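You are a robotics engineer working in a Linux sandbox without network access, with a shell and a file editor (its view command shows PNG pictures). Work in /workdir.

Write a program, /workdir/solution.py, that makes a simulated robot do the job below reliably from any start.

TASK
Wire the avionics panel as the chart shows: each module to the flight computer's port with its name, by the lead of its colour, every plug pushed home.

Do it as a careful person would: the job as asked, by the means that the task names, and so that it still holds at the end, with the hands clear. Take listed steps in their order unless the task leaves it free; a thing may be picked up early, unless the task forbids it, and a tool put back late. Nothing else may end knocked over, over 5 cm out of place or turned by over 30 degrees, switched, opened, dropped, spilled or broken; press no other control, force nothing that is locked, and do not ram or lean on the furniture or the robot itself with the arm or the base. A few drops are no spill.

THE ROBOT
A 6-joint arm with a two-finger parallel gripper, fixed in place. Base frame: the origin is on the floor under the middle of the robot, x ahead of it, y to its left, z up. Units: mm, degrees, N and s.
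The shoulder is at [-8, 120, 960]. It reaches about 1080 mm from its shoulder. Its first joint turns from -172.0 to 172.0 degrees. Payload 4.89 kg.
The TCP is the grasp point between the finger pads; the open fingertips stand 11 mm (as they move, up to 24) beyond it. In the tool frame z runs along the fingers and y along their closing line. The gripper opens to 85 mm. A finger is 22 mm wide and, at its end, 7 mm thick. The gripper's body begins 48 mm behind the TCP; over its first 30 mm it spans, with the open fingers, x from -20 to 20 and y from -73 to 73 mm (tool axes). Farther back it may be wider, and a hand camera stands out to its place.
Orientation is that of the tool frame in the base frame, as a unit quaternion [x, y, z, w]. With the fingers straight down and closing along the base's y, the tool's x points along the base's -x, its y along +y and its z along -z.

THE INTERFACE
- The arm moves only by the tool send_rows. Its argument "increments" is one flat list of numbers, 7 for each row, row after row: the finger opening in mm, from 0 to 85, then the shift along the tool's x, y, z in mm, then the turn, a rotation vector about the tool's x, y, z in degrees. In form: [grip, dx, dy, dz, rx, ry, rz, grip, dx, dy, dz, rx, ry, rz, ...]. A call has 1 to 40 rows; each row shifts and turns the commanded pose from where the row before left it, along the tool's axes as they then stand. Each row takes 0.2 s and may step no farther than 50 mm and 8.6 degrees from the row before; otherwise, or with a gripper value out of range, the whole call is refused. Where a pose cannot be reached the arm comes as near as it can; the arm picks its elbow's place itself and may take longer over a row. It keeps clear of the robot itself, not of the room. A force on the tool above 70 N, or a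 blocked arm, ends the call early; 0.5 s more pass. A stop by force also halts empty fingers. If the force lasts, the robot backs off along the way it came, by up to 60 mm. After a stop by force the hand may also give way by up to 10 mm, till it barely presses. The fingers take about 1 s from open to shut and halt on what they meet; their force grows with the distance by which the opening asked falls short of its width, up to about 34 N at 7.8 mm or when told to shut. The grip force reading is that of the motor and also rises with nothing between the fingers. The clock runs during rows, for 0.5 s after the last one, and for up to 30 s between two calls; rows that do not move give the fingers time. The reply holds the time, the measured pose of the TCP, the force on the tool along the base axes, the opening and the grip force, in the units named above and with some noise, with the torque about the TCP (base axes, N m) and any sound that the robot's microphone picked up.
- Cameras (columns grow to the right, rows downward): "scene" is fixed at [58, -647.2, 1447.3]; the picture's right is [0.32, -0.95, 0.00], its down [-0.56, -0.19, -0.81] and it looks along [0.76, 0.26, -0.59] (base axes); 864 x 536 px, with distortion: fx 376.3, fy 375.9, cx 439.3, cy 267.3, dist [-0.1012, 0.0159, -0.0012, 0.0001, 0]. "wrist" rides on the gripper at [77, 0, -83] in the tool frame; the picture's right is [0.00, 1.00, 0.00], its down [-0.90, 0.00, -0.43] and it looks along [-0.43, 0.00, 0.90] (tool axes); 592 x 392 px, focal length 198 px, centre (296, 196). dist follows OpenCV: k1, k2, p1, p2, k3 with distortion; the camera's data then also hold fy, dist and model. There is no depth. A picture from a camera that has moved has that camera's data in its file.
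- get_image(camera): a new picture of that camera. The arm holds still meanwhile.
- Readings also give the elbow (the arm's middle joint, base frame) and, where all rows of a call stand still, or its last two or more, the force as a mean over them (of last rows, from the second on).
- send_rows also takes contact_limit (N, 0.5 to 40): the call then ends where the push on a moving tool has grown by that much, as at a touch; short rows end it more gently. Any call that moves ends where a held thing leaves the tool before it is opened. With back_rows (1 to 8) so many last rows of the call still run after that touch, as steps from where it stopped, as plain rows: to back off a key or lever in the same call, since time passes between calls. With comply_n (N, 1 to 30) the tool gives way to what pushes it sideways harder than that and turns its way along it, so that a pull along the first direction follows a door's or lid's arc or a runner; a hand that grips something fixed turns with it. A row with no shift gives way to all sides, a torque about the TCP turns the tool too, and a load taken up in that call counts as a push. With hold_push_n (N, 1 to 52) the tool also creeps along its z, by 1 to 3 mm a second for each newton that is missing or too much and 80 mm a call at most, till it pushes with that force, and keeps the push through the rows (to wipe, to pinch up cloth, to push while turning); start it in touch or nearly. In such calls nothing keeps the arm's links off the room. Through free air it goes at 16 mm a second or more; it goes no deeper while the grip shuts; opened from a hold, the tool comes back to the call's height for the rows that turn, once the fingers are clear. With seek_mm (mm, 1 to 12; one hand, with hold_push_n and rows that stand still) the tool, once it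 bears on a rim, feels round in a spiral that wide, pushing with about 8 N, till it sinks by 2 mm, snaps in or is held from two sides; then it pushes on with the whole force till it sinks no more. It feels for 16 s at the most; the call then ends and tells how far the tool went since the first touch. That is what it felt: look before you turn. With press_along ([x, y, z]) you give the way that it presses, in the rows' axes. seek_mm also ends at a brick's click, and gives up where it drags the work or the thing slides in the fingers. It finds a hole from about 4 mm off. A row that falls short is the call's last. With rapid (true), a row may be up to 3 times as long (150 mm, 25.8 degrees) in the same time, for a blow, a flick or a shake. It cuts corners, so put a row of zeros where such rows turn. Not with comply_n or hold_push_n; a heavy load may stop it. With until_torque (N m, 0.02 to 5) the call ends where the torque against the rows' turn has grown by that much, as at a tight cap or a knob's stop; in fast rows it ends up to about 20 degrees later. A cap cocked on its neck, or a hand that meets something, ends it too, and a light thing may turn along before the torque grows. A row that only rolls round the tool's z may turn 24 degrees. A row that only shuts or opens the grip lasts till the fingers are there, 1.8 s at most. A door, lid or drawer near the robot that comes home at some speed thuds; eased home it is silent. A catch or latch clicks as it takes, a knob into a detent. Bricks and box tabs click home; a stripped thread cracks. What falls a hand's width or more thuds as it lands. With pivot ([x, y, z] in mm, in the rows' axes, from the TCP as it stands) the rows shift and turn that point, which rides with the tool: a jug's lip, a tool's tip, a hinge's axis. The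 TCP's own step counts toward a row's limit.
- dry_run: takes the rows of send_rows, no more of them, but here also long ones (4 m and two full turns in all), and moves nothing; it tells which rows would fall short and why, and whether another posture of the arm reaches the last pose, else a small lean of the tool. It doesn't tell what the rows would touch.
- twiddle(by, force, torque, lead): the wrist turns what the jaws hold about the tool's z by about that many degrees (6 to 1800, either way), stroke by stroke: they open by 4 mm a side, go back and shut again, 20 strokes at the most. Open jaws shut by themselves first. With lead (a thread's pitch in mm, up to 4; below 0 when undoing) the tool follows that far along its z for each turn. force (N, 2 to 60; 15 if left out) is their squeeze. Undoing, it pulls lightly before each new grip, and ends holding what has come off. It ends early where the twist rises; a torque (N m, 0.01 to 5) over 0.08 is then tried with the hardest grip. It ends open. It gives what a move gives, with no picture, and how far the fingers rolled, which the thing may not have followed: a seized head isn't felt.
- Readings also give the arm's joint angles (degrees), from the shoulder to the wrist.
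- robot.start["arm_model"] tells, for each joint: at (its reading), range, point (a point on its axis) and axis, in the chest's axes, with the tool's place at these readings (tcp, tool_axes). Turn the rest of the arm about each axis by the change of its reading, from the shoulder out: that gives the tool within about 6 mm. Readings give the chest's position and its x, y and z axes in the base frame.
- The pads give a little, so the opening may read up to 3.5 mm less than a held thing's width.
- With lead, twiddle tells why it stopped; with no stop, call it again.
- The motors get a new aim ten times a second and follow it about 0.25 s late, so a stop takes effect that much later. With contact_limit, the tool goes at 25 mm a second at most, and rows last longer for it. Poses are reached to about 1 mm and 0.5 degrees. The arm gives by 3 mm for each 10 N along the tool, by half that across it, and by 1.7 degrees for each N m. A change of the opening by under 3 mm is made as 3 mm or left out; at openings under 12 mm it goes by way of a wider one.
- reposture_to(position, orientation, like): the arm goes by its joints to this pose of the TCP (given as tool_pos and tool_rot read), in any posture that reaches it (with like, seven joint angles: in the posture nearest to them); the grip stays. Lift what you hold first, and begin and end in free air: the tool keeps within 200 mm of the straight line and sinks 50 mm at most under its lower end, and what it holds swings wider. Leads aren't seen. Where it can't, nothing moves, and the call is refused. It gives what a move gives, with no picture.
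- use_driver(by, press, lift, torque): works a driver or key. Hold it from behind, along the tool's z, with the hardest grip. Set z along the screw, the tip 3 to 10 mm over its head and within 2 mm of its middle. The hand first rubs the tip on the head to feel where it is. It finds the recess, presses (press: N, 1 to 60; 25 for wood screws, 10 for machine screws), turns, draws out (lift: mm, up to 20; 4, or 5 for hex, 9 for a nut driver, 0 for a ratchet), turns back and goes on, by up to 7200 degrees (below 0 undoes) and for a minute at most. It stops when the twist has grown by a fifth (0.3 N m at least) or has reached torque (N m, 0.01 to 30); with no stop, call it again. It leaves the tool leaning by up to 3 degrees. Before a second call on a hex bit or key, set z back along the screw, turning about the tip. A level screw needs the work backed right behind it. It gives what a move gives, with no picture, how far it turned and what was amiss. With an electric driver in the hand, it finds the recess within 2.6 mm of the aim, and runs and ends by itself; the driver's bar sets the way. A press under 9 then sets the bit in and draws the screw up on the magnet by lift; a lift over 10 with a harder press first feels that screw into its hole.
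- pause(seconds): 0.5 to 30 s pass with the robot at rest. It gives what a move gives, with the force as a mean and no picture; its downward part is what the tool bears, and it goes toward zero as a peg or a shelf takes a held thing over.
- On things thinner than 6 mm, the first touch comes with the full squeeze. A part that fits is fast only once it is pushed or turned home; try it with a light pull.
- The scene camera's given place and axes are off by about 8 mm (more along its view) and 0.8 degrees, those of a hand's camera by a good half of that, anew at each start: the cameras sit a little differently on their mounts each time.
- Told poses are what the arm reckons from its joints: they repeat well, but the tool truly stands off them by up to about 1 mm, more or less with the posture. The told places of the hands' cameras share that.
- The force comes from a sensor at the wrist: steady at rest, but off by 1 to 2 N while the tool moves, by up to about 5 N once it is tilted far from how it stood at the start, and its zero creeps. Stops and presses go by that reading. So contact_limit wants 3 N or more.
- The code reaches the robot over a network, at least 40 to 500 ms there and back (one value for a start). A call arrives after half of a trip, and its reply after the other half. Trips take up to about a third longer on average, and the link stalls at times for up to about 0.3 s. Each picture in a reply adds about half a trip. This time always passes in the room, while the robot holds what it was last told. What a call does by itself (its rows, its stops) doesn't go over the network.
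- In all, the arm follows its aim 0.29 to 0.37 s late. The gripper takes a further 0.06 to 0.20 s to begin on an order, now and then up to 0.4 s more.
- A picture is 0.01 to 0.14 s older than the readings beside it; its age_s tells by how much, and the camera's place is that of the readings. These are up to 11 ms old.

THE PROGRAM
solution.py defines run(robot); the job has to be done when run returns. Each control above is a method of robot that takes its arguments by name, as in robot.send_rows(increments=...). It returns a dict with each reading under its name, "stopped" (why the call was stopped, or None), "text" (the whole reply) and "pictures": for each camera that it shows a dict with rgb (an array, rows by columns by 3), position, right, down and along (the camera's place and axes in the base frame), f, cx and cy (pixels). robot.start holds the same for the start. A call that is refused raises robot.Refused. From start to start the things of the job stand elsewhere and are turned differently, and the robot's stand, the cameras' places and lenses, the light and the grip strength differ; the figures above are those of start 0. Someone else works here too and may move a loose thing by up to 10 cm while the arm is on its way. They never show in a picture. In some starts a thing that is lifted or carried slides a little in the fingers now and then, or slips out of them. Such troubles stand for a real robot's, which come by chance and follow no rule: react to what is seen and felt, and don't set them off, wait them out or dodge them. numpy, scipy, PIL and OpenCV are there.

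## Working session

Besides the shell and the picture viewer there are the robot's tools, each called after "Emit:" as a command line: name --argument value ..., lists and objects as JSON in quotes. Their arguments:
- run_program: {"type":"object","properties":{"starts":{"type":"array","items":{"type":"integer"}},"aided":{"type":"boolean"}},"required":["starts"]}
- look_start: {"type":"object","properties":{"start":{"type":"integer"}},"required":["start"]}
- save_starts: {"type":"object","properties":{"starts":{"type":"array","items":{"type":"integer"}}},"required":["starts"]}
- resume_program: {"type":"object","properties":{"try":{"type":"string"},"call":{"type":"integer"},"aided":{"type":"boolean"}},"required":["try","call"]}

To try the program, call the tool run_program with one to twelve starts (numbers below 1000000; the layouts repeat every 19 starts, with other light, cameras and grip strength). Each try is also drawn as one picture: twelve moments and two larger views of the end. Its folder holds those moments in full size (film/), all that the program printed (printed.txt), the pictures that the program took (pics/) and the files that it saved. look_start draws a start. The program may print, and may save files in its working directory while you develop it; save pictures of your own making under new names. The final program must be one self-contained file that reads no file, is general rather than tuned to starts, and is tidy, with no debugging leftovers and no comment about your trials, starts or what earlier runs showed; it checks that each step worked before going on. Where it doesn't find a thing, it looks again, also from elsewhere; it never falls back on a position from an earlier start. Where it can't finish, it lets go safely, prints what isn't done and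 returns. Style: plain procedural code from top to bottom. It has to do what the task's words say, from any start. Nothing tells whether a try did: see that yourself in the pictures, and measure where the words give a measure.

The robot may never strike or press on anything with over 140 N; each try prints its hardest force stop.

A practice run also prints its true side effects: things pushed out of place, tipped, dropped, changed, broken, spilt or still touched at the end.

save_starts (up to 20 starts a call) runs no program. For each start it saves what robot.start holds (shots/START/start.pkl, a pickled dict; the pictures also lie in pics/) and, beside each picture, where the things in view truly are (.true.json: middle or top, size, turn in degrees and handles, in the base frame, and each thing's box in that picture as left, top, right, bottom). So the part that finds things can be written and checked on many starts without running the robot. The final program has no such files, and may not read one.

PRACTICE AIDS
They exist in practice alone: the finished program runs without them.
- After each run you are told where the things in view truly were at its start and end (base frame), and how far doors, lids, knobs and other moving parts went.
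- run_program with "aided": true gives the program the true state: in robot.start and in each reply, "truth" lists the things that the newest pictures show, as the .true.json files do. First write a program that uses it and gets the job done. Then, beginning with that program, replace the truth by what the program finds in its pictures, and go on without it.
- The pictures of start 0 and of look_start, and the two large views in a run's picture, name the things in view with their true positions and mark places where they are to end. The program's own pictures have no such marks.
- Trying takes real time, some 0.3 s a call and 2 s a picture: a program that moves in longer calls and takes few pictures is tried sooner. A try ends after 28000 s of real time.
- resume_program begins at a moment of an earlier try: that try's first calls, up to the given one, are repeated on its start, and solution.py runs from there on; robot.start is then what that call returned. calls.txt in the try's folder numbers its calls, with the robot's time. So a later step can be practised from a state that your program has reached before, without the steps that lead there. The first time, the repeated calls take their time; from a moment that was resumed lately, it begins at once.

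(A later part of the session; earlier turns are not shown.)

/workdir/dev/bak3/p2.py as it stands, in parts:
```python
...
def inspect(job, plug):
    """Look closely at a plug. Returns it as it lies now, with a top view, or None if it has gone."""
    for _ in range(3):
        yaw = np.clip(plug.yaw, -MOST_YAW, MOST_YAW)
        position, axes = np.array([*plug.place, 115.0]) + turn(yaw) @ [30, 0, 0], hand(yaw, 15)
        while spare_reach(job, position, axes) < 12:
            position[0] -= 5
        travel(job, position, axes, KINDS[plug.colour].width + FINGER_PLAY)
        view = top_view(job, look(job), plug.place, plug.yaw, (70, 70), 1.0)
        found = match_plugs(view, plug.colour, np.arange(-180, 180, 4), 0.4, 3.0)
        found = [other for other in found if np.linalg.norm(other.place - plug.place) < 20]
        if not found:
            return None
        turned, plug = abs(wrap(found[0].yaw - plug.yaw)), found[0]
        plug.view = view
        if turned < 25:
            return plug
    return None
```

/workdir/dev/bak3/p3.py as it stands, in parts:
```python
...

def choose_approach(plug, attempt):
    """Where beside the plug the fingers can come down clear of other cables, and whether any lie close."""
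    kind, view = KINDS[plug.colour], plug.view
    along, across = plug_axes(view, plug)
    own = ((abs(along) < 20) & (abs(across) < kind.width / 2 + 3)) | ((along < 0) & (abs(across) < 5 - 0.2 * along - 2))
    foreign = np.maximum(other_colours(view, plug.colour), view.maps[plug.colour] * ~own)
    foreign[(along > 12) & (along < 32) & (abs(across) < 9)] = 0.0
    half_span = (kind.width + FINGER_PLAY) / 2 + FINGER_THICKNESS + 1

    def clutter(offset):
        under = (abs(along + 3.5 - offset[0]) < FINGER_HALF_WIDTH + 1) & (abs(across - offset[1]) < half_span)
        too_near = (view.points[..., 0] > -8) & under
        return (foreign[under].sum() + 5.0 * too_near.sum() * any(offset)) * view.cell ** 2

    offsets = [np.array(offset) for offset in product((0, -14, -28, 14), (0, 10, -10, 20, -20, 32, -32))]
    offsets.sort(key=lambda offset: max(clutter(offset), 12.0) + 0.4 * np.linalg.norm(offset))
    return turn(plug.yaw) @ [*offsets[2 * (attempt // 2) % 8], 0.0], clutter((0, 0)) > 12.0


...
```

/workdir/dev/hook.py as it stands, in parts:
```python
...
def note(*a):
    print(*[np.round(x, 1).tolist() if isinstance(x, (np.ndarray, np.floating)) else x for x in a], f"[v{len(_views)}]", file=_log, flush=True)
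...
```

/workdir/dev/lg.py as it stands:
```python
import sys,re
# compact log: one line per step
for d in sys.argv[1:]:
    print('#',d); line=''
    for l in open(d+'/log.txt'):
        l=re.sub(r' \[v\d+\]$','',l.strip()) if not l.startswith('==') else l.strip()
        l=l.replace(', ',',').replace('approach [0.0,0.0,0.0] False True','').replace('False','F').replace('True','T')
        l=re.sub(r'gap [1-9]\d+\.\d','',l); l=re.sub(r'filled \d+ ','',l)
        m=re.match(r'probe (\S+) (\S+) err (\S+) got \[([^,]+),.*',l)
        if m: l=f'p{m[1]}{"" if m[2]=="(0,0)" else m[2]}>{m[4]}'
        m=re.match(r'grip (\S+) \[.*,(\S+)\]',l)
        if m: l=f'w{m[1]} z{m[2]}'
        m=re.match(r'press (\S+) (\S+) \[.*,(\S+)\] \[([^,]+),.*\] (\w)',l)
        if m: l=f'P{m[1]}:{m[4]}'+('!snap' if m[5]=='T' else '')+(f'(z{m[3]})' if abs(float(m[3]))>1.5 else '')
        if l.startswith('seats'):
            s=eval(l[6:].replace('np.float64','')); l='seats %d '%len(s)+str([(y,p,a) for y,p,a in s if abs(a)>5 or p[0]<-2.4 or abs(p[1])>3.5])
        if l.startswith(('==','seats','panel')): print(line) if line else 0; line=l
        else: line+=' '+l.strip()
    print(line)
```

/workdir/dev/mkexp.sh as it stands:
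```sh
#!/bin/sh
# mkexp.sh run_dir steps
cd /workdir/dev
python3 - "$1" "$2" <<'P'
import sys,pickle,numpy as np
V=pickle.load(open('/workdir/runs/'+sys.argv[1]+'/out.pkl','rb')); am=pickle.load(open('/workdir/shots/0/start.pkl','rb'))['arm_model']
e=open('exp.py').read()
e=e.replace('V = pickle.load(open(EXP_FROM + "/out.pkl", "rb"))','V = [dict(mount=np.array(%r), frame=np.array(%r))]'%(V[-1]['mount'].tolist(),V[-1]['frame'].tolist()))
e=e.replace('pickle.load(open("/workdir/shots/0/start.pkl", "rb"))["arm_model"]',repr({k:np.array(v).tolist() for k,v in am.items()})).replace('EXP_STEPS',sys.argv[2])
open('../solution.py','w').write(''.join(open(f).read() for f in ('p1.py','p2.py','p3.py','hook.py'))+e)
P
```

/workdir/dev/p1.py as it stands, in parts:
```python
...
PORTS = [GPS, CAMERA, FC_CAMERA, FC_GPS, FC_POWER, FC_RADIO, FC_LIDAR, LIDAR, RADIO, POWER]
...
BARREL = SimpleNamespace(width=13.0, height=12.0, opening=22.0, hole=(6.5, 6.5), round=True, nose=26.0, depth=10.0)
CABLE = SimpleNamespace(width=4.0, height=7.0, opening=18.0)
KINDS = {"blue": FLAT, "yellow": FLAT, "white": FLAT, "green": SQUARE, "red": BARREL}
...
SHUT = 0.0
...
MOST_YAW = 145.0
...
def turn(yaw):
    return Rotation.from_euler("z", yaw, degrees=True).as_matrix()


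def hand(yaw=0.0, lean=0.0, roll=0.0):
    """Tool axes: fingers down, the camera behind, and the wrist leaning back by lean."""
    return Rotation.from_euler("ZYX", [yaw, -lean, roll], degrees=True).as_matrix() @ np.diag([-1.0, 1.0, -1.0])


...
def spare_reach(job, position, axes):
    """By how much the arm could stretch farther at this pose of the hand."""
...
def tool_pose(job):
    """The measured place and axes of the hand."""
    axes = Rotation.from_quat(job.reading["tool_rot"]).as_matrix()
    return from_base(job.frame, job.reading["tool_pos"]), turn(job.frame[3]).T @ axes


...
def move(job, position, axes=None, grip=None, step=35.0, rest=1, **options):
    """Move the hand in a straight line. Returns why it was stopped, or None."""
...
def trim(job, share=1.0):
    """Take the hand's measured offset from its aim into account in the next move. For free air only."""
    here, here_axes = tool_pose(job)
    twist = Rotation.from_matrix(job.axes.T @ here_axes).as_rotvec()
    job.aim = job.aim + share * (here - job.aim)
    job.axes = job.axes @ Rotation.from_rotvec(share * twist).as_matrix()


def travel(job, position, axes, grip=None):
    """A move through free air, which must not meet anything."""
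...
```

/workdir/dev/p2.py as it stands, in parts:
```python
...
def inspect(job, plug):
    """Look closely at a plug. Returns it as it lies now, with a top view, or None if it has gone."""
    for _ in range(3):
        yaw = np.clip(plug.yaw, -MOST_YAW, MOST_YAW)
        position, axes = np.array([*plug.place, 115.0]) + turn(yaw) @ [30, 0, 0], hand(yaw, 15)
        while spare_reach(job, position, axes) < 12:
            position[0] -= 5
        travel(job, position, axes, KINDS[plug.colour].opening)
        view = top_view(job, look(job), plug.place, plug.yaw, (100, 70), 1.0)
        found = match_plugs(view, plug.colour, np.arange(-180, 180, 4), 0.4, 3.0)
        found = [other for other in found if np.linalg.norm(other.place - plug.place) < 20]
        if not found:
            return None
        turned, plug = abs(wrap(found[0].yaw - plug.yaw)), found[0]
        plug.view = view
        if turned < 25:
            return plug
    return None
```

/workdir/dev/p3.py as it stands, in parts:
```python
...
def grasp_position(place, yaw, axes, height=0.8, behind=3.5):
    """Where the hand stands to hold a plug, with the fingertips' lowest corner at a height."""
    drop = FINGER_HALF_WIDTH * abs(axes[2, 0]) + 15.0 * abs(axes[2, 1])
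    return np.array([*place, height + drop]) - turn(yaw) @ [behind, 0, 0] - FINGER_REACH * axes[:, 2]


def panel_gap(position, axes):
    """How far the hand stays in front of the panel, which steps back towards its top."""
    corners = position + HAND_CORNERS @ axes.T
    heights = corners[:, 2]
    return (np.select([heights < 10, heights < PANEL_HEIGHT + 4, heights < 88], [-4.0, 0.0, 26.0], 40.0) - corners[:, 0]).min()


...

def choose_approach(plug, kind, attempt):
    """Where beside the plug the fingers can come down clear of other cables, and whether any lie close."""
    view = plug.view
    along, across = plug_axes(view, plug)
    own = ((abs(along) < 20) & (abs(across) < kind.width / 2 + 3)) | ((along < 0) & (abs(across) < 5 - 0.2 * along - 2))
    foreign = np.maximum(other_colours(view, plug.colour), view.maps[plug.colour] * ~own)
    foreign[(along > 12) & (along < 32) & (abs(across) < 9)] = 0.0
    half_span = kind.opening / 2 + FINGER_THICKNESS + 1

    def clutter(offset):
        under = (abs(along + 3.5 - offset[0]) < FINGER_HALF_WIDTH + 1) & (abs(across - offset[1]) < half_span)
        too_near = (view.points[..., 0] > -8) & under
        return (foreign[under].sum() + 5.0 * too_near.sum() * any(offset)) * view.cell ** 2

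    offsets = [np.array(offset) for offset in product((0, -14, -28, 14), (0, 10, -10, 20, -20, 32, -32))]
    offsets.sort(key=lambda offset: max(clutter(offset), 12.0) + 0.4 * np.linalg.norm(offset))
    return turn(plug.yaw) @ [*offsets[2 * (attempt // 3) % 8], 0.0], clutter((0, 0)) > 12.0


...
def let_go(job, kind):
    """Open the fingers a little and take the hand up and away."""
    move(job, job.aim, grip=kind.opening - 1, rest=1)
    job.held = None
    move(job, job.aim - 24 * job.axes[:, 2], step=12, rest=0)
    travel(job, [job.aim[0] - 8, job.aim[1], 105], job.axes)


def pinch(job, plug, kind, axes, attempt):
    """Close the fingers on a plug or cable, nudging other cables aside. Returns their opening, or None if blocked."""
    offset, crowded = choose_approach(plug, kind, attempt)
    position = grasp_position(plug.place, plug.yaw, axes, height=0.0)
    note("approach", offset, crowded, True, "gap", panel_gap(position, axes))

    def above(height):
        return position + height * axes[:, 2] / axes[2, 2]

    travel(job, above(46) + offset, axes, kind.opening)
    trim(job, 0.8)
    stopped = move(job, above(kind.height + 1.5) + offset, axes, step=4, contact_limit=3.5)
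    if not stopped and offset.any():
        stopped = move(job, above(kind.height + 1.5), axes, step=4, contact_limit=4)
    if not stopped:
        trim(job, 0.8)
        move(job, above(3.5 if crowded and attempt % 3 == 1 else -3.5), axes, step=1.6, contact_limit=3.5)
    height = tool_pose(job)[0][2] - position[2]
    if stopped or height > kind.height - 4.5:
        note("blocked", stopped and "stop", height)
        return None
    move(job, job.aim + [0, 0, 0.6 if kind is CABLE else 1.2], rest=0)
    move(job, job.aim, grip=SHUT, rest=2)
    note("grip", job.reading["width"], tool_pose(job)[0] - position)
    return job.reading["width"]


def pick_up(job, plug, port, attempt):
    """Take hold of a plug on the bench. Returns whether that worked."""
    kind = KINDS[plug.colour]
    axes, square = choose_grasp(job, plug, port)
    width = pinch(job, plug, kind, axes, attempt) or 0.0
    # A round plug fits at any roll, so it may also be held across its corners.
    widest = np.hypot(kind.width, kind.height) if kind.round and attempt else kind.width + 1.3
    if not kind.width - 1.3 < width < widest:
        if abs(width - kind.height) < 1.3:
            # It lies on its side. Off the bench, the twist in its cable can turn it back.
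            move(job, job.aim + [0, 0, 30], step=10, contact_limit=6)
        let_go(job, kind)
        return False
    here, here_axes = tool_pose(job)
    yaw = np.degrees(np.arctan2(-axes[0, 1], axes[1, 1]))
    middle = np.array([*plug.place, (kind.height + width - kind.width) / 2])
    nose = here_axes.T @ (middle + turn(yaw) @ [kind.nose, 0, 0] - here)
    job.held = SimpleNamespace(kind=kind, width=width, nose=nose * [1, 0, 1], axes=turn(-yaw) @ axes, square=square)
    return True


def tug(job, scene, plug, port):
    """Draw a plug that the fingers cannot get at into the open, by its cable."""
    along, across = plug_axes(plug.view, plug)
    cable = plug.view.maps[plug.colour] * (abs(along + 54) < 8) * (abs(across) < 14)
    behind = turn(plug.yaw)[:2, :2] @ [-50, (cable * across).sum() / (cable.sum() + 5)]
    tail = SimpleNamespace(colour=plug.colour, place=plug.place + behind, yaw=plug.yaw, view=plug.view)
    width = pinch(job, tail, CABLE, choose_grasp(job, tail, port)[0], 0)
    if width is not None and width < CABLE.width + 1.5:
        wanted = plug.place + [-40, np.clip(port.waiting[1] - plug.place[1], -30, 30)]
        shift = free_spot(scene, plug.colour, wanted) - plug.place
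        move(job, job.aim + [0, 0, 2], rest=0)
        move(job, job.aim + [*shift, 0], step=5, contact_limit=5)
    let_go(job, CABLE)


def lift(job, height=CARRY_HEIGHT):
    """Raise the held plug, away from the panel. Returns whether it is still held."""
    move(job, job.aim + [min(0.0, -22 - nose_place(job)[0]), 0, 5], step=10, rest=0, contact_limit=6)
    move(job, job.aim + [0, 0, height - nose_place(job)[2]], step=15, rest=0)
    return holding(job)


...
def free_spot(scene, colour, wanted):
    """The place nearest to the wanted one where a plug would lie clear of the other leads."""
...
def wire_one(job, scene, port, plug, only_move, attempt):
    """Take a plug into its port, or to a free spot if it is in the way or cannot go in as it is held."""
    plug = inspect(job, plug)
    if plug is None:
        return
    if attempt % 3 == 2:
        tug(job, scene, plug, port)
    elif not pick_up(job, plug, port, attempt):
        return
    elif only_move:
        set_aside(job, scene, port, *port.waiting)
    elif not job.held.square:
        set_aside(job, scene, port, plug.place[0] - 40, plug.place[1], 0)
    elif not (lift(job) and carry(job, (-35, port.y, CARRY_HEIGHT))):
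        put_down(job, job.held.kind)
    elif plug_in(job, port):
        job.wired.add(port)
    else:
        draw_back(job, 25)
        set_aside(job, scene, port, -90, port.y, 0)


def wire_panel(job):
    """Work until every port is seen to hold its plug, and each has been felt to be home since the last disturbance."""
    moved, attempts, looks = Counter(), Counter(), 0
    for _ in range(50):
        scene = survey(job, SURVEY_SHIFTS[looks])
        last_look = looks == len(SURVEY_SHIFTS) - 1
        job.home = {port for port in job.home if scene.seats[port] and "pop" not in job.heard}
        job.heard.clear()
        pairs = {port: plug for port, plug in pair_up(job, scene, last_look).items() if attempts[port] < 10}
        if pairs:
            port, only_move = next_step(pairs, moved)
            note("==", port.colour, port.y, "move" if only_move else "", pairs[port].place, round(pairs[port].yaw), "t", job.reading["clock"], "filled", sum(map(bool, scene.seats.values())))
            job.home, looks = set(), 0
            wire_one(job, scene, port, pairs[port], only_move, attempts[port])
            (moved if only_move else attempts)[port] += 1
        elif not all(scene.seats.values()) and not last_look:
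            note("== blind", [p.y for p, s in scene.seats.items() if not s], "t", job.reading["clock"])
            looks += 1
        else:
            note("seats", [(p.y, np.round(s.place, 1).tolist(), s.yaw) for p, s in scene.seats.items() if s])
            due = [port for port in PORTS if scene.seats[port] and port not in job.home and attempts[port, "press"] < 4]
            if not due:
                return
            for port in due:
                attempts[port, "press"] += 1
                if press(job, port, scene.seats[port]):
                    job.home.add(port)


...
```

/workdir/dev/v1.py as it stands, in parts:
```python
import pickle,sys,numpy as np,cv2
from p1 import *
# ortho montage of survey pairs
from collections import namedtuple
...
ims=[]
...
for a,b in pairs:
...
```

```bash
cd /workdir/dev; python3 - <<'E'
s=open('p3.py').read()
s=s.replace('''            wire_one(job, scene, port, pairs[port], only_move, attempts[port])
            (moved if only_move else attempts)[port] += 1
''','''            count = moved if only_move else attempts
            wire_one(job, scene, port, pairs[port], only_move, count[port])
            count[port] += 1
''')
open('p3.py','w').write(s)
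E
sh mkexp.sh 020_start70 7
```

```text
(no output)
```

Emit:
resume_program --try "020_start70" --call 284

```text
start 70: the program ran to its end; ended at 730 s after 89 calls; force stops 0; side effects: none; picture: runs/021_start70/film.png
truly, at the start (base frame, mm): blue lead middle [684.0, 450.0, 743.0]; blue plug middle [805.0, 410.0, 745.0], turned -121.0 degrees; blue plug middle [776.0, 362.0, 745.0], turned -121.0 degrees; yellow lead middle [667.0, 243.0, 743.0]; yellow plug middle [786.0, 291.0, 745.0], turned -80.0 degrees; yellow plug middle [795.0, 236.0, 745.0], turned -80.0 degrees; green lead middle [673.0, -35.0, 744.0]; green plug middle [786.0, 21.0, 746.0], turned -78.0 degrees; green plug middle [805.0, -30.0, 746.0], turned -77.0 degrees; white lead middle [605.0, -187.0, 743.0]; white plug middle [715.0, -120.0, 745.0], turned -71.0 degrees; white plug middle [732.0, -173.0, 745.0], turned -71.0 degrees; red lead middle [665.0, 50.0, 744.0]; red plug middle [766.0, 150.0, 746.0], turned -62.0 degrees; red plug middle [789.0, 72.0, 746.0], turned -59.0 degrees
truly, at the end (base frame, mm): blue lead middle [752.0, 263.0, 760.0]; blue plug middle [869.0, 354.0, 774.0], turned -90.0 degrees; blue plug middle [869.0, 174.0, 774.0], turned -90.0 degrees; yellow lead middle [746.0, 241.0, 757.0]; yellow plug middle [869.0, 278.0, 774.0], turned -90.0 degrees; yellow plug middle [869.0, 210.0, 774.0], turned -90.0 degrees; green lead middle [751.0, 52.0, 752.0]; green plug middle [871.0, 66.0, 773.0], turned -90.0 degrees; green plug middle [871.0, -2.0, 774.0], turned -90.0 degrees; white lead middle [757.0, 8.0, 756.0]; white plug middle [869.0, 102.0, 773.0], turned -90.0 degrees; white plug middle [870.0, -78.0, 774.0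], turned -90.0 degrees; red lead middle [739.0, 123.0, 750.0]; red plug middle [870.0, 138.0, 774.0], turned -90.0 degrees; red plug middle [859.0, 67.0, 746.0], turned -107.0 degrees; wiring chart middle [1099.0, 53.0, 873.0], turned -83.0 degrees
real 148 cpu 18
```

```bash
cd /workdir/dev; d=$(ls -d ../runs/* | tail -1); python3 lg.py $d; python3 v1.py $d; sh mkexp.sh 013_start62 22
```

```text
# ../runs/021_start70
== red -292  [-23.0,-79.0] -10 t 578.4 [v2] approach [-4.8,-19.4,0.0] T T gap 6.7 blocked stop 38.0
== red -292  [-25.0,-78.0] -10 t 596.6 [v5] approach [-4.8,-19.4,0.0] T T gap 2.1 blocked stop 37.7
== red -292  [-25.0,-78.0] -10 t 615.1 [v8] approach [-7.7,-31.0,0.0] T T w0.0 z1.1
== red -292  [-23.0,-73.0] -30 t 647.8 [v11] approach [-12.0,-29.7,0.0] T T gap 5.8 blocked stop 23.1
== red -292  [-23.0,-73.0] -30 t 667.4 [v14] approach [-12.0,-29.7,0.0] T T gap 4.9 blocked stop 23.3
== red -292  [-23.0,-73.0] -20 t 686.7 [v17] approach [-26.3,9.6,0.0] T T blocked None 5.6
== red -292  [-25.0,-71.0] -20 t 711.4 [v20] approach [-10.7,13.5,0.0] T T gap 2.1 blocked stop 36.4
== red -292  [-25.0,-71.0] -20 t 729.9 [v23]
```

View /tmp/m1.png

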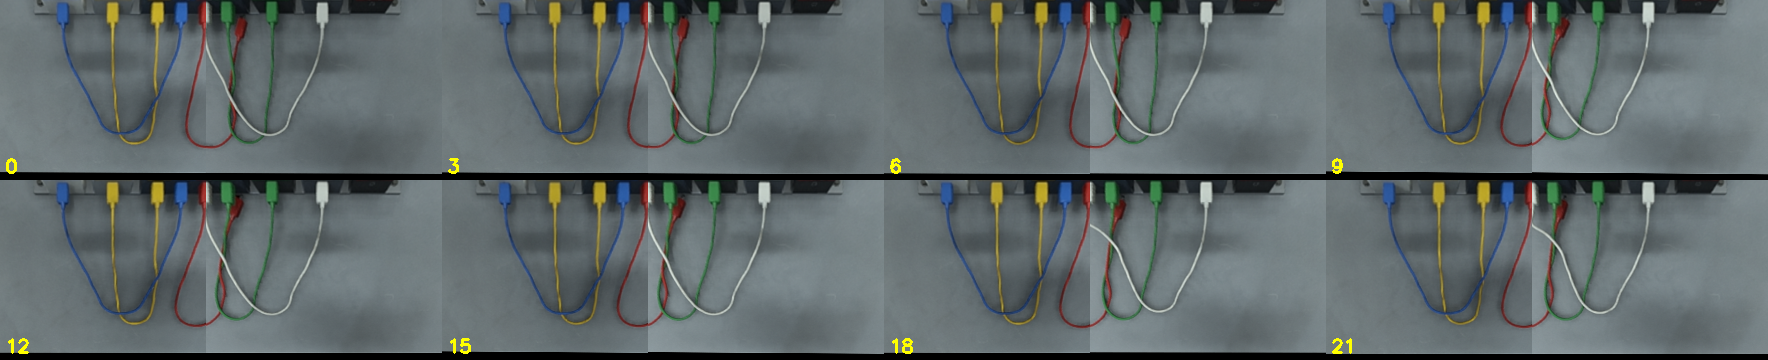

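```bash
cd /workdir/dev; cat > v4.py <<'E'
import pickle,sys,numpy as np,cv2
from p1 import *
V=pickle.load(open(sys.argv[1]+'/out.pkl','rb'))
ims=[cv2.resize(V[int(i)]['picture']['rgb'][0:270,166:426,::-1],None,fx=1.7,fy=1.7,interpolation=cv2.INTER_CUBIC) for i in sys.argv[2:]]
cv2.imwrite('/tmp/m1.png',np.hstack(ims))
E
python3 v4.py ../runs/021_start70 8 11 20
```

```text
(no output)
```

View /tmp/m1.png

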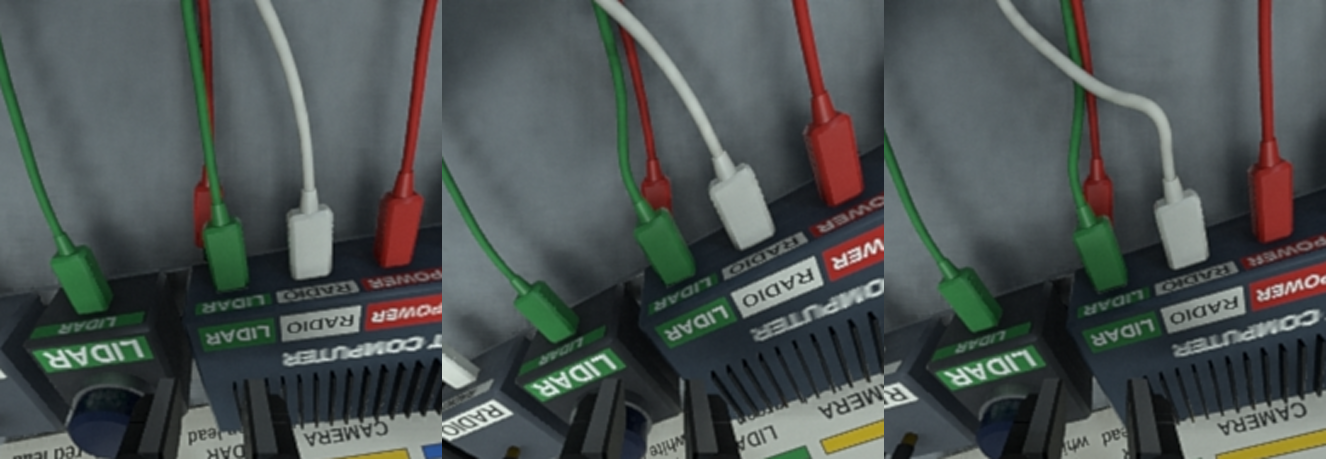

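```bash
cd /workdir/dev; python3 - <<'E'
s=open('p1.py').read()
s=s.replace('CABLE = SimpleNamespace(width=4.0, height=7.0, opening=18.0)','CABLE = SimpleNamespace(width=4.0, height=11.0, opening=20.0)  # near a plug, where it rises off the bench')
open('p1.py','w').write(s)
s=open('p3.py').read()
s=s.replace('''    if attempt % 3 == 2:
''','''    covered = plug.place[0] > -42 and any(abs(other.y - plug.place[1]) < 26 for other in PORTS if scene.seats[other])
    if attempt % 3 == 2 or (covered and attempt % 3 == 0):
''')
open('p3.py','w').write(s)
E
sh mkexp.sh 020_start70 4
```

```text
(no output)
```

Emit:
resume_program --try "020_start70" --call 284

```text
start 70: the program ran to its end; ended at 695 s after 66 calls; force stops 0; side effects: none; picture: runs/022_start70/film.png
truly, at the start (base frame, mm): blue lead middle [684.0, 450.0, 743.0]; blue plug middle [805.0, 410.0, 745.0], turned -121.0 degrees; blue plug middle [776.0, 362.0, 745.0], turned -121.0 degrees; yellow lead middle [667.0, 243.0, 743.0]; yellow plug middle [786.0, 291.0, 745.0], turned -80.0 degrees; yellow plug middle [795.0, 236.0, 745.0], turned -80.0 degrees; green lead middle [673.0, -35.0, 744.0]; green plug middle [786.0, 21.0, 746.0], turned -78.0 degrees; green plug middle [805.0, -30.0, 746.0], turned -77.0 degrees; white lead middle [605.0, -187.0, 743.0]; white plug middle [715.0, -120.0, 745.0], turned -71.0 degrees; white plug middle [732.0, -173.0, 745.0], turned -71.0 degrees; red lead middle [665.0, 50.0, 744.0]; red plug middle [766.0, 150.0, 746.0], turned -62.0 degrees; red plug middle [789.0, 72.0, 746.0], turned -59.0 degrees
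truly, at the end (base frame, mm): blue lead middle [752.0, 263.0, 760.0]; blue plug middle [869.0, 354.0, 774.0], turned -90.0 degrees; blue plug middle [869.0, 174.0, 774.0], turned -90.0 degrees; yellow lead middle [746.0, 241.0, 757.0]; yellow plug middle [869.0, 278.0, 774.0], turned -90.0 degrees; yellow plug middle [869.0, 210.0, 774.0], turned -90.0 degrees; green lead middle [748.0, 32.0, 753.0]; green plug middle [871.0, 65.0, 773.0], turned -87.0 degrees; green plug middle [871.0, -2.0, 774.0], turned -90.0 degrees; white lead middle [754.0, 5.0, 755.0]; white plug middle [868.0, 99.0, 773.0], turned -79.0 degrees; white plug middle [869.0, -78.0, 774.0], turned -90.0 degrees; red lead middle [734.0, 102.0, 750.0]; red plug middle [870.0, 138.0, 774.0], turned -90.0 degrees; red plug middle [853.0, 56.0, 746.0], turned -97.0 degrees; wiring chart middle [1099.0, 53.0, 873.0], turned -83.0 degrees
real 158 cpu 11
```

```bash
cd /workdir/dev; d=$(ls -d ../runs/* | tail -1); python3 lg.py $d; python3 v1.py $d; sh mkexp.sh 013_start62 22
```

```text
# ../runs/022_start70
== red -292  [-23.0,-79.0] -10 t 578.4 [v2] approach [-7.7,-31.0,0.0] T T w0.0 z1.2
== red -292  [-23.0,-73.0] -20 t 611.0 [v5] approach [-13.0,-29.2,0.0] T T gap 5.4 blocked stop 26.2
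== red -292  [-23.0,-71.0] -20 t 630.1 [v8] approach [-25.6,11.4,0.0] T T w4.5 z7.0
== red -292  [-29.0,-81.0] -30 t 662.1 [v11] approach [-2.1,24.3,0.0] T T w0.0 z5.2
== red -292  [-29.0,-81.0] 0 t 694.1 [v14]
```

View /tmp/m1.png

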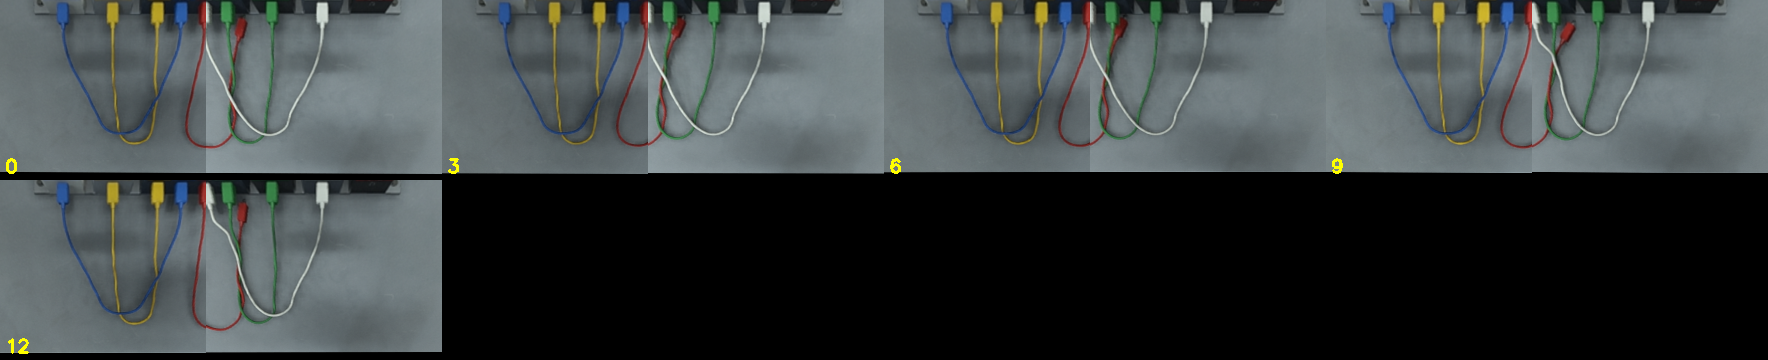

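```bash
cd /workdir/dev; python3 - <<'E'
import re
s=open('p1.py').read()
s=re.sub(r'CABLE = .*\n','',s)
open('p1.py','w').write(s)
s=open('p2.py').read()
s=s.replace('plug.yaw, (100, 70), 1.0)','plug.yaw, (70, 70), 1.0)')
open('p2.py','w').write(s)
s=open('p3.py').read()
a=s.index('def tug('); b=s.index('def lift')
s=s[:a]+'''def drag_out(job, scene, plug, port):
    """Slide the fingers up to a hemmed-in plug from behind, and draw it along the bench into the open."""
    kind, yaw = KINDS[plug.colour], np.clip(plug.yaw, -MOST_YAW, MOST_YAW)
    axes, back = hand(yaw, 30), turn(yaw) @ [-1.0, 0.0, 0.0]
    position = grasp_position(plug.place, yaw, axes, height=0.0, behind=9.0)
    run_up = next((way for way in (30, 20, 10) if panel_gap(position + way * back, axes) > 2), 0)
    if panel_gap(position, axes) < 0 or spare_reach(job, position + run_up * back, axes) < 5:
        return
    travel(job, position + run_up * back + [0, 0, 50], axes, kind.opening + 4)
    trim(job, 0.8)
    move(job, position + run_up * back - [0, 0, 2], axes, step=3, contact_limit=3.5)
    h = tool_pose(job)[0][2] - position[2]
    move(job, job.aim + [0, 0, 2], rest=0)
    move(job, job.aim - run_up * back, step=3, contact_limit=3.5)
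    move(job, job.aim, grip=SHUT, rest=2)
    note("drag", h, job.reading["width"], tool_pose(job)[0] - position)
    if job.reading["width"] > kind.height - 2:
        wanted = plug.place + [-45, np.clip(port.waiting[1] - plug.place[1], -30, 30)]
        move(job, job.aim + [*(free_spot(scene, plug.colour, wanted) - plug.place), 1], step=5, contact_limit=5)
    let_go(job, kind)


'''+s[b:]
s=s.replace('tug(job, scene, plug, port)','drag_out(job, scene, plug, port)')
s=s.replace('0.6 if kind is CABLE else 1.2','1.2')
s=s.replace('def choose_approach(plug, kind, attempt):','def choose_approach(plug, attempt):').replace('    view = plug.view\n','    kind, view = KINDS[plug.colour], plug.view\n')
s=s.replace('''def pinch(job, plug, kind, axes, attempt):
    """Close the fingers on a plug or cable, nudging other cables aside. Returns their opening, or None if blocked."""
    offset, crowded = choose_approach(plug, kind, attempt)
''','''def pinch(job, plug, axes, attempt):
    """Close the fingers on a plug, nudging other cables aside. Returns their opening, or 0 if they were blocked."""
    kind = KINDS[plug.colour]
    offset, crowded = choose_approach(plug, attempt)
''').replace('''        note("blocked", stopped and "stop", height)
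        return None''','''        note("blocked", stopped and "stop", height)
        return 0.0''').replace('pinch(job, plug, kind, axes, attempt) or 0.0','pinch(job, plug, axes, attempt)')
open('p3.py','w').write(s)
E
sh mkexp.sh 020_start70 4
```

```text
(no output)
```

Emit:
resume_program --try "020_start70" --call 284

```text
start 70: the program ran to its end; ended at 681 s after 58 calls; force stops 0; side effects: none; picture: runs/023_start70/film.png
truly, at the start (base frame, mm): blue lead middle [684.0, 450.0, 743.0]; blue plug middle [805.0, 410.0, 745.0], turned -121.0 degrees; blue plug middle [776.0, 362.0, 745.0], turned -121.0 degrees; yellow lead middle [667.0, 243.0, 743.0]; yellow plug middle [786.0, 291.0, 745.0], turned -80.0 degrees; yellow plug middle [795.0, 236.0, 745.0], turned -80.0 degrees; green lead middle [673.0, -35.0, 744.0]; green plug middle [786.0, 21.0, 746.0], turned -78.0 degrees; green plug middle [805.0, -30.0, 746.0], turned -77.0 degrees; white lead middle [605.0, -187.0, 743.0]; white plug middle [715.0, -120.0, 745.0], turned -71.0 degrees; white plug middle [732.0, -173.0, 745.0], turned -71.0 degrees; red lead middle [665.0, 50.0, 744.0]; red plug middle [766.0, 150.0, 746.0], turned -62.0 degrees; red plug middle [789.0, 72.0, 746.0], turned -59.0 degrees
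truly, at the end (base frame, mm): blue lead middle [752.0, 263.0, 760.0]; blue plug middle [869.0, 354.0, 774.0], turned -90.0 degrees; blue plug middle [869.0, 174.0, 774.0], turned -90.0 degrees; yellow lead middle [746.0, 241.0, 757.0]; yellow plug middle [869.0, 278.0, 774.0], turned -90.0 degrees; yellow plug middle [869.0, 210.0, 774.0], turned -90.0 degrees; green lead middle [747.0, 30.0, 754.0]; green plug middle [870.0, 65.0, 774.0], turned -87.0 degrees; green plug middle [871.0, -2.0, 774.0], turned -90.0 degrees; white lead middle [752.0, 12.0, 758.0]; white plug middle [869.0, 102.0, 773.0], turned -90.0 degrees; white plug middle [870.0, -78.0, 774.0], turned -90.0 degrees; red lead middle [718.0, 103.0, 750.0]; red plug middle [870.0, 138.0, 774.0], turned -90.0 degrees; red plug middle [816.0, 42.0, 746.0], turned -105.0 degrees; wiring chart middle [1099.0, 53.0, 873.0], turned -83.0 degrees
real 127 cpu 11
```

```bash
cd /workdir/dev; d=$(ls -d ../runs/* | tail -1); python3 lg.py $d; python3 v1.py $d; sh mkexp.sh 013_start62 22
```

```text
# ../runs/023_start70
== red -292  [-23.0,-79.0] -10 t 578.4 [v2] drag 0.7 13.3 [1.4,2.2,2.6]
== red -292  [-23.0,-76.0] -10 t 608.0 [v5] approach [3.5,19.7,0.0] T T gap 9.7 blocked stop 39.4
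== red -292  [-23.0,-77.0] -10 t 626.0 [v8] drag 0.4 12.9 [-0.1,1.0,2.6]
== red -292  [-65.0,-103.0] -10 t 657.1 [v11] approach [11.2,-13.1,0.0] T T blocked None 12.0
== red -292  [-67.0,-95.0] -20 t 680.3 [v14]
```

View /tmp/m1.png

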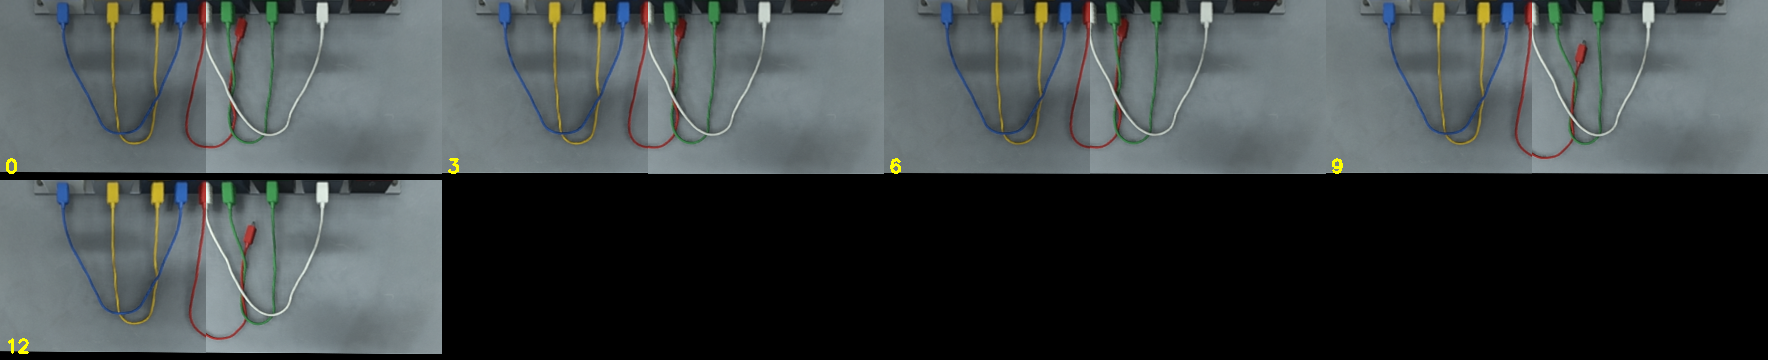

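```bash
cd /workdir/dev; python3 - <<'E'
s=open('p3.py').read()
s=s.replace('''        move(job, job.aim + [*(free_spot(scene, plug.colour, wanted) - plug.place), 1], step=5, contact_limit=5)
''','''        target = job.aim + [*(free_spot(scene, plug.colour, wanted) - plug.place), 1]
        for waypoint in (job.aim + 15 * back + [0, 0, 1], target):
            move(job, waypoint, step=5, contact_limit=7)
''')
open('p3.py','w').write(s)
E
sh mkexp.sh 013_start62 20
```

```text
(no output)
```

Emit:
resume_program --try "013_start62" --call 164

```text
start 62: the program ran to its end; ended at 1060 s after 342 calls; force stops 0; side effects: none; picture: runs/024_start62/film.png
truly, at the start (base frame, mm): blue lead middle [479.0, 400.0, 742.0]; blue plug middle [606.0, 390.0, 745.0], turned -107.0 degrees; blue plug middle [590.0, 336.0, 745.0], turned -107.0 degrees; yellow lead middle [606.0, 292.0, 743.0]; yellow plug middle [735.0, 288.0, 745.0], turned -107.0 degrees; yellow plug middle [719.0, 235.0, 745.0], turned -107.0 degrees; green lead middle [611.0, 30.0, 745.0]; green plug middle [743.0, 10.0, 746.0], turned -109.0 degrees; green plug middle [718.0, -31.0, 746.0], turned -104.0 degrees; white lead middle [518.0, 12.0, 743.0]; white plug middle [646.0, 13.0, 745.0], turned -105.0 degrees; white plug middle [634.0, -43.0, 745.0], turned -102.0 degrees; red lead middle [565.0, 114.0, 745.0]; red plug middle [680.0, 185.0, 746.0], turned -75.0 degrees; red plug middle [699.0, 100.0, 746.0], turned -78.0 degrees
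truly, at the end (base frame, mm): blue lead middle [652.0, 313.0, 760.0]; blue plug middle [769.0, 405.0, 774.0], turned -90.0 degrees; blue plug middle [769.0, 224.0, 774.0], turned -90.0 degrees; yellow lead middle [646.0, 296.0, 757.0]; yellow plug middle [769.0, 329.0, 774.0], turned -90.0 degrees; yellow plug middle [769.0, 260.0, 774.0], turned -90.0 degrees; green lead middle [654.0, 80.0, 757.0]; green plug middle [771.0, 116.0, 774.0], turned 92.0 degrees; green plug middle [771.0, 48.0, 774.0], turned 90.0 degrees; white lead middle [652.0, 50.0, 757.0]; white plug middle [768.0, 151.0, 774.0], turned -84.0 degrees; white plug middle [767.0, -31.0, 772.0], turned -79.0 degrees; red lead middle [651.0, 72.0, 752.0]; red plug middle [770.0, 188.0, 774.0], turned -90.0 degrees; red plug middle [726.0, -72.0, 748.0], turned -168.0 degrees; wiring chart middle [999.0, 54.0, 873.0], turned -93.0 degrees
real 662 cpu 45
```

```bash
cd /workdir/dev; d=$(ls -d ../runs/* | tail -1); python3 lg.py $d | cut -c1-200; python3 v1.py $d
```

```text
# ../runs/024_start62
== red -292 move [-189.0,29.0] 0 t 350.3 [v2]  w17.5 z2.3
== red -292 move [-187.0,29.0] 0 t 377.1 [v5]  w17.5 z2.2
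== green -72  [-63.0,-169.0] -30 t 419.7 [v8]  w12.8 z2.1
== green -72  [-75.0,-173.0] -30 t 448.8 [v11]  w12.8 z1.9
== green -72  [-77.0,-169.0] -40 t 478.0 [v14] drag 10.6 13.2 [0.6,-0.2,12.4]
== green -72  [-79.0,-157.0] -20 t 510.8 [v17] approach [-4.1,-9.1,0.0] F T w16.0 z2.2 p2.0>9.0 home 13.1 T d 0.3
== white -36 move [-133.0,-147.0] 0 t 567.2 [v20] approach [0.7,10.0,0.0] T T w16.8 z6.0
== green -140  [-149.0,-257.0] -90 t 605.5 [v23]  blocked None 10.4
== green -140  [-149.0,-257.0] -90 t 629.6 [v26]  blocked None 10.7
== green -140  [-149.0,-257.0] -90 t 653.8 [v29] drag 10.6 0.0 [0.8,-0.7,13.6]
== green -140  [-139.0,-253.0] -90 t 684.6 [v32] approach [-10.0,-0.0,0.0] F T w16.0 z2.0 p-0.7>10.2 home 13.4 T d 0.2
== white -36  [-167.0,-207.0] -10 t 742.0 [v35]  w17.2 z1.9 p2.1>4.8 home 9.0 T d 0.3
== white -216  [-173.0,-265.0] -70 t 800.3 [v38]  w17.2 z2.2 p0.7>4.7 home 8.9 T d 0.2
== red -292  [-79.0,-85.0] -80 t 853.7 [v41] approach [-3.4,13.6,0.0] T T blocked stop 22.0
== red -292  [-79.0,-85.0] -80 t 876.2 [v44] approach [-3.4,13.6,0.0] T T blocked stop 21.1
== red -292  [-79.0,-85.0] -80 t 898.5 [v47] drag 5.2 0.0 [-0.4,-0.2,7.2]
== red -292  [-71.0,-113.0] -80 t 928.7 [v50] approach [-9.9,-1.0,0.0] F T w13.2 z6.2
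== red -292  [-53.0,-255.0] -80 t 986.7 [v53] approach [-9.8,-1.7,0.0] F T gap 9.4 blocked stop 14.0
== red -292  [-53.0,-257.0] -80 t 1009.2 [v56] drag 20.6 0.0 [-4.2,24.8,22.4]
== red -292  [-53.0,-257.0] -80 t 1037.5 [v59] approach [12.3,-12.1,0.0] F T blocked stop 15.2
== red -292  [-53.0,-257.0] -80 t 1059.8 [v62]
```

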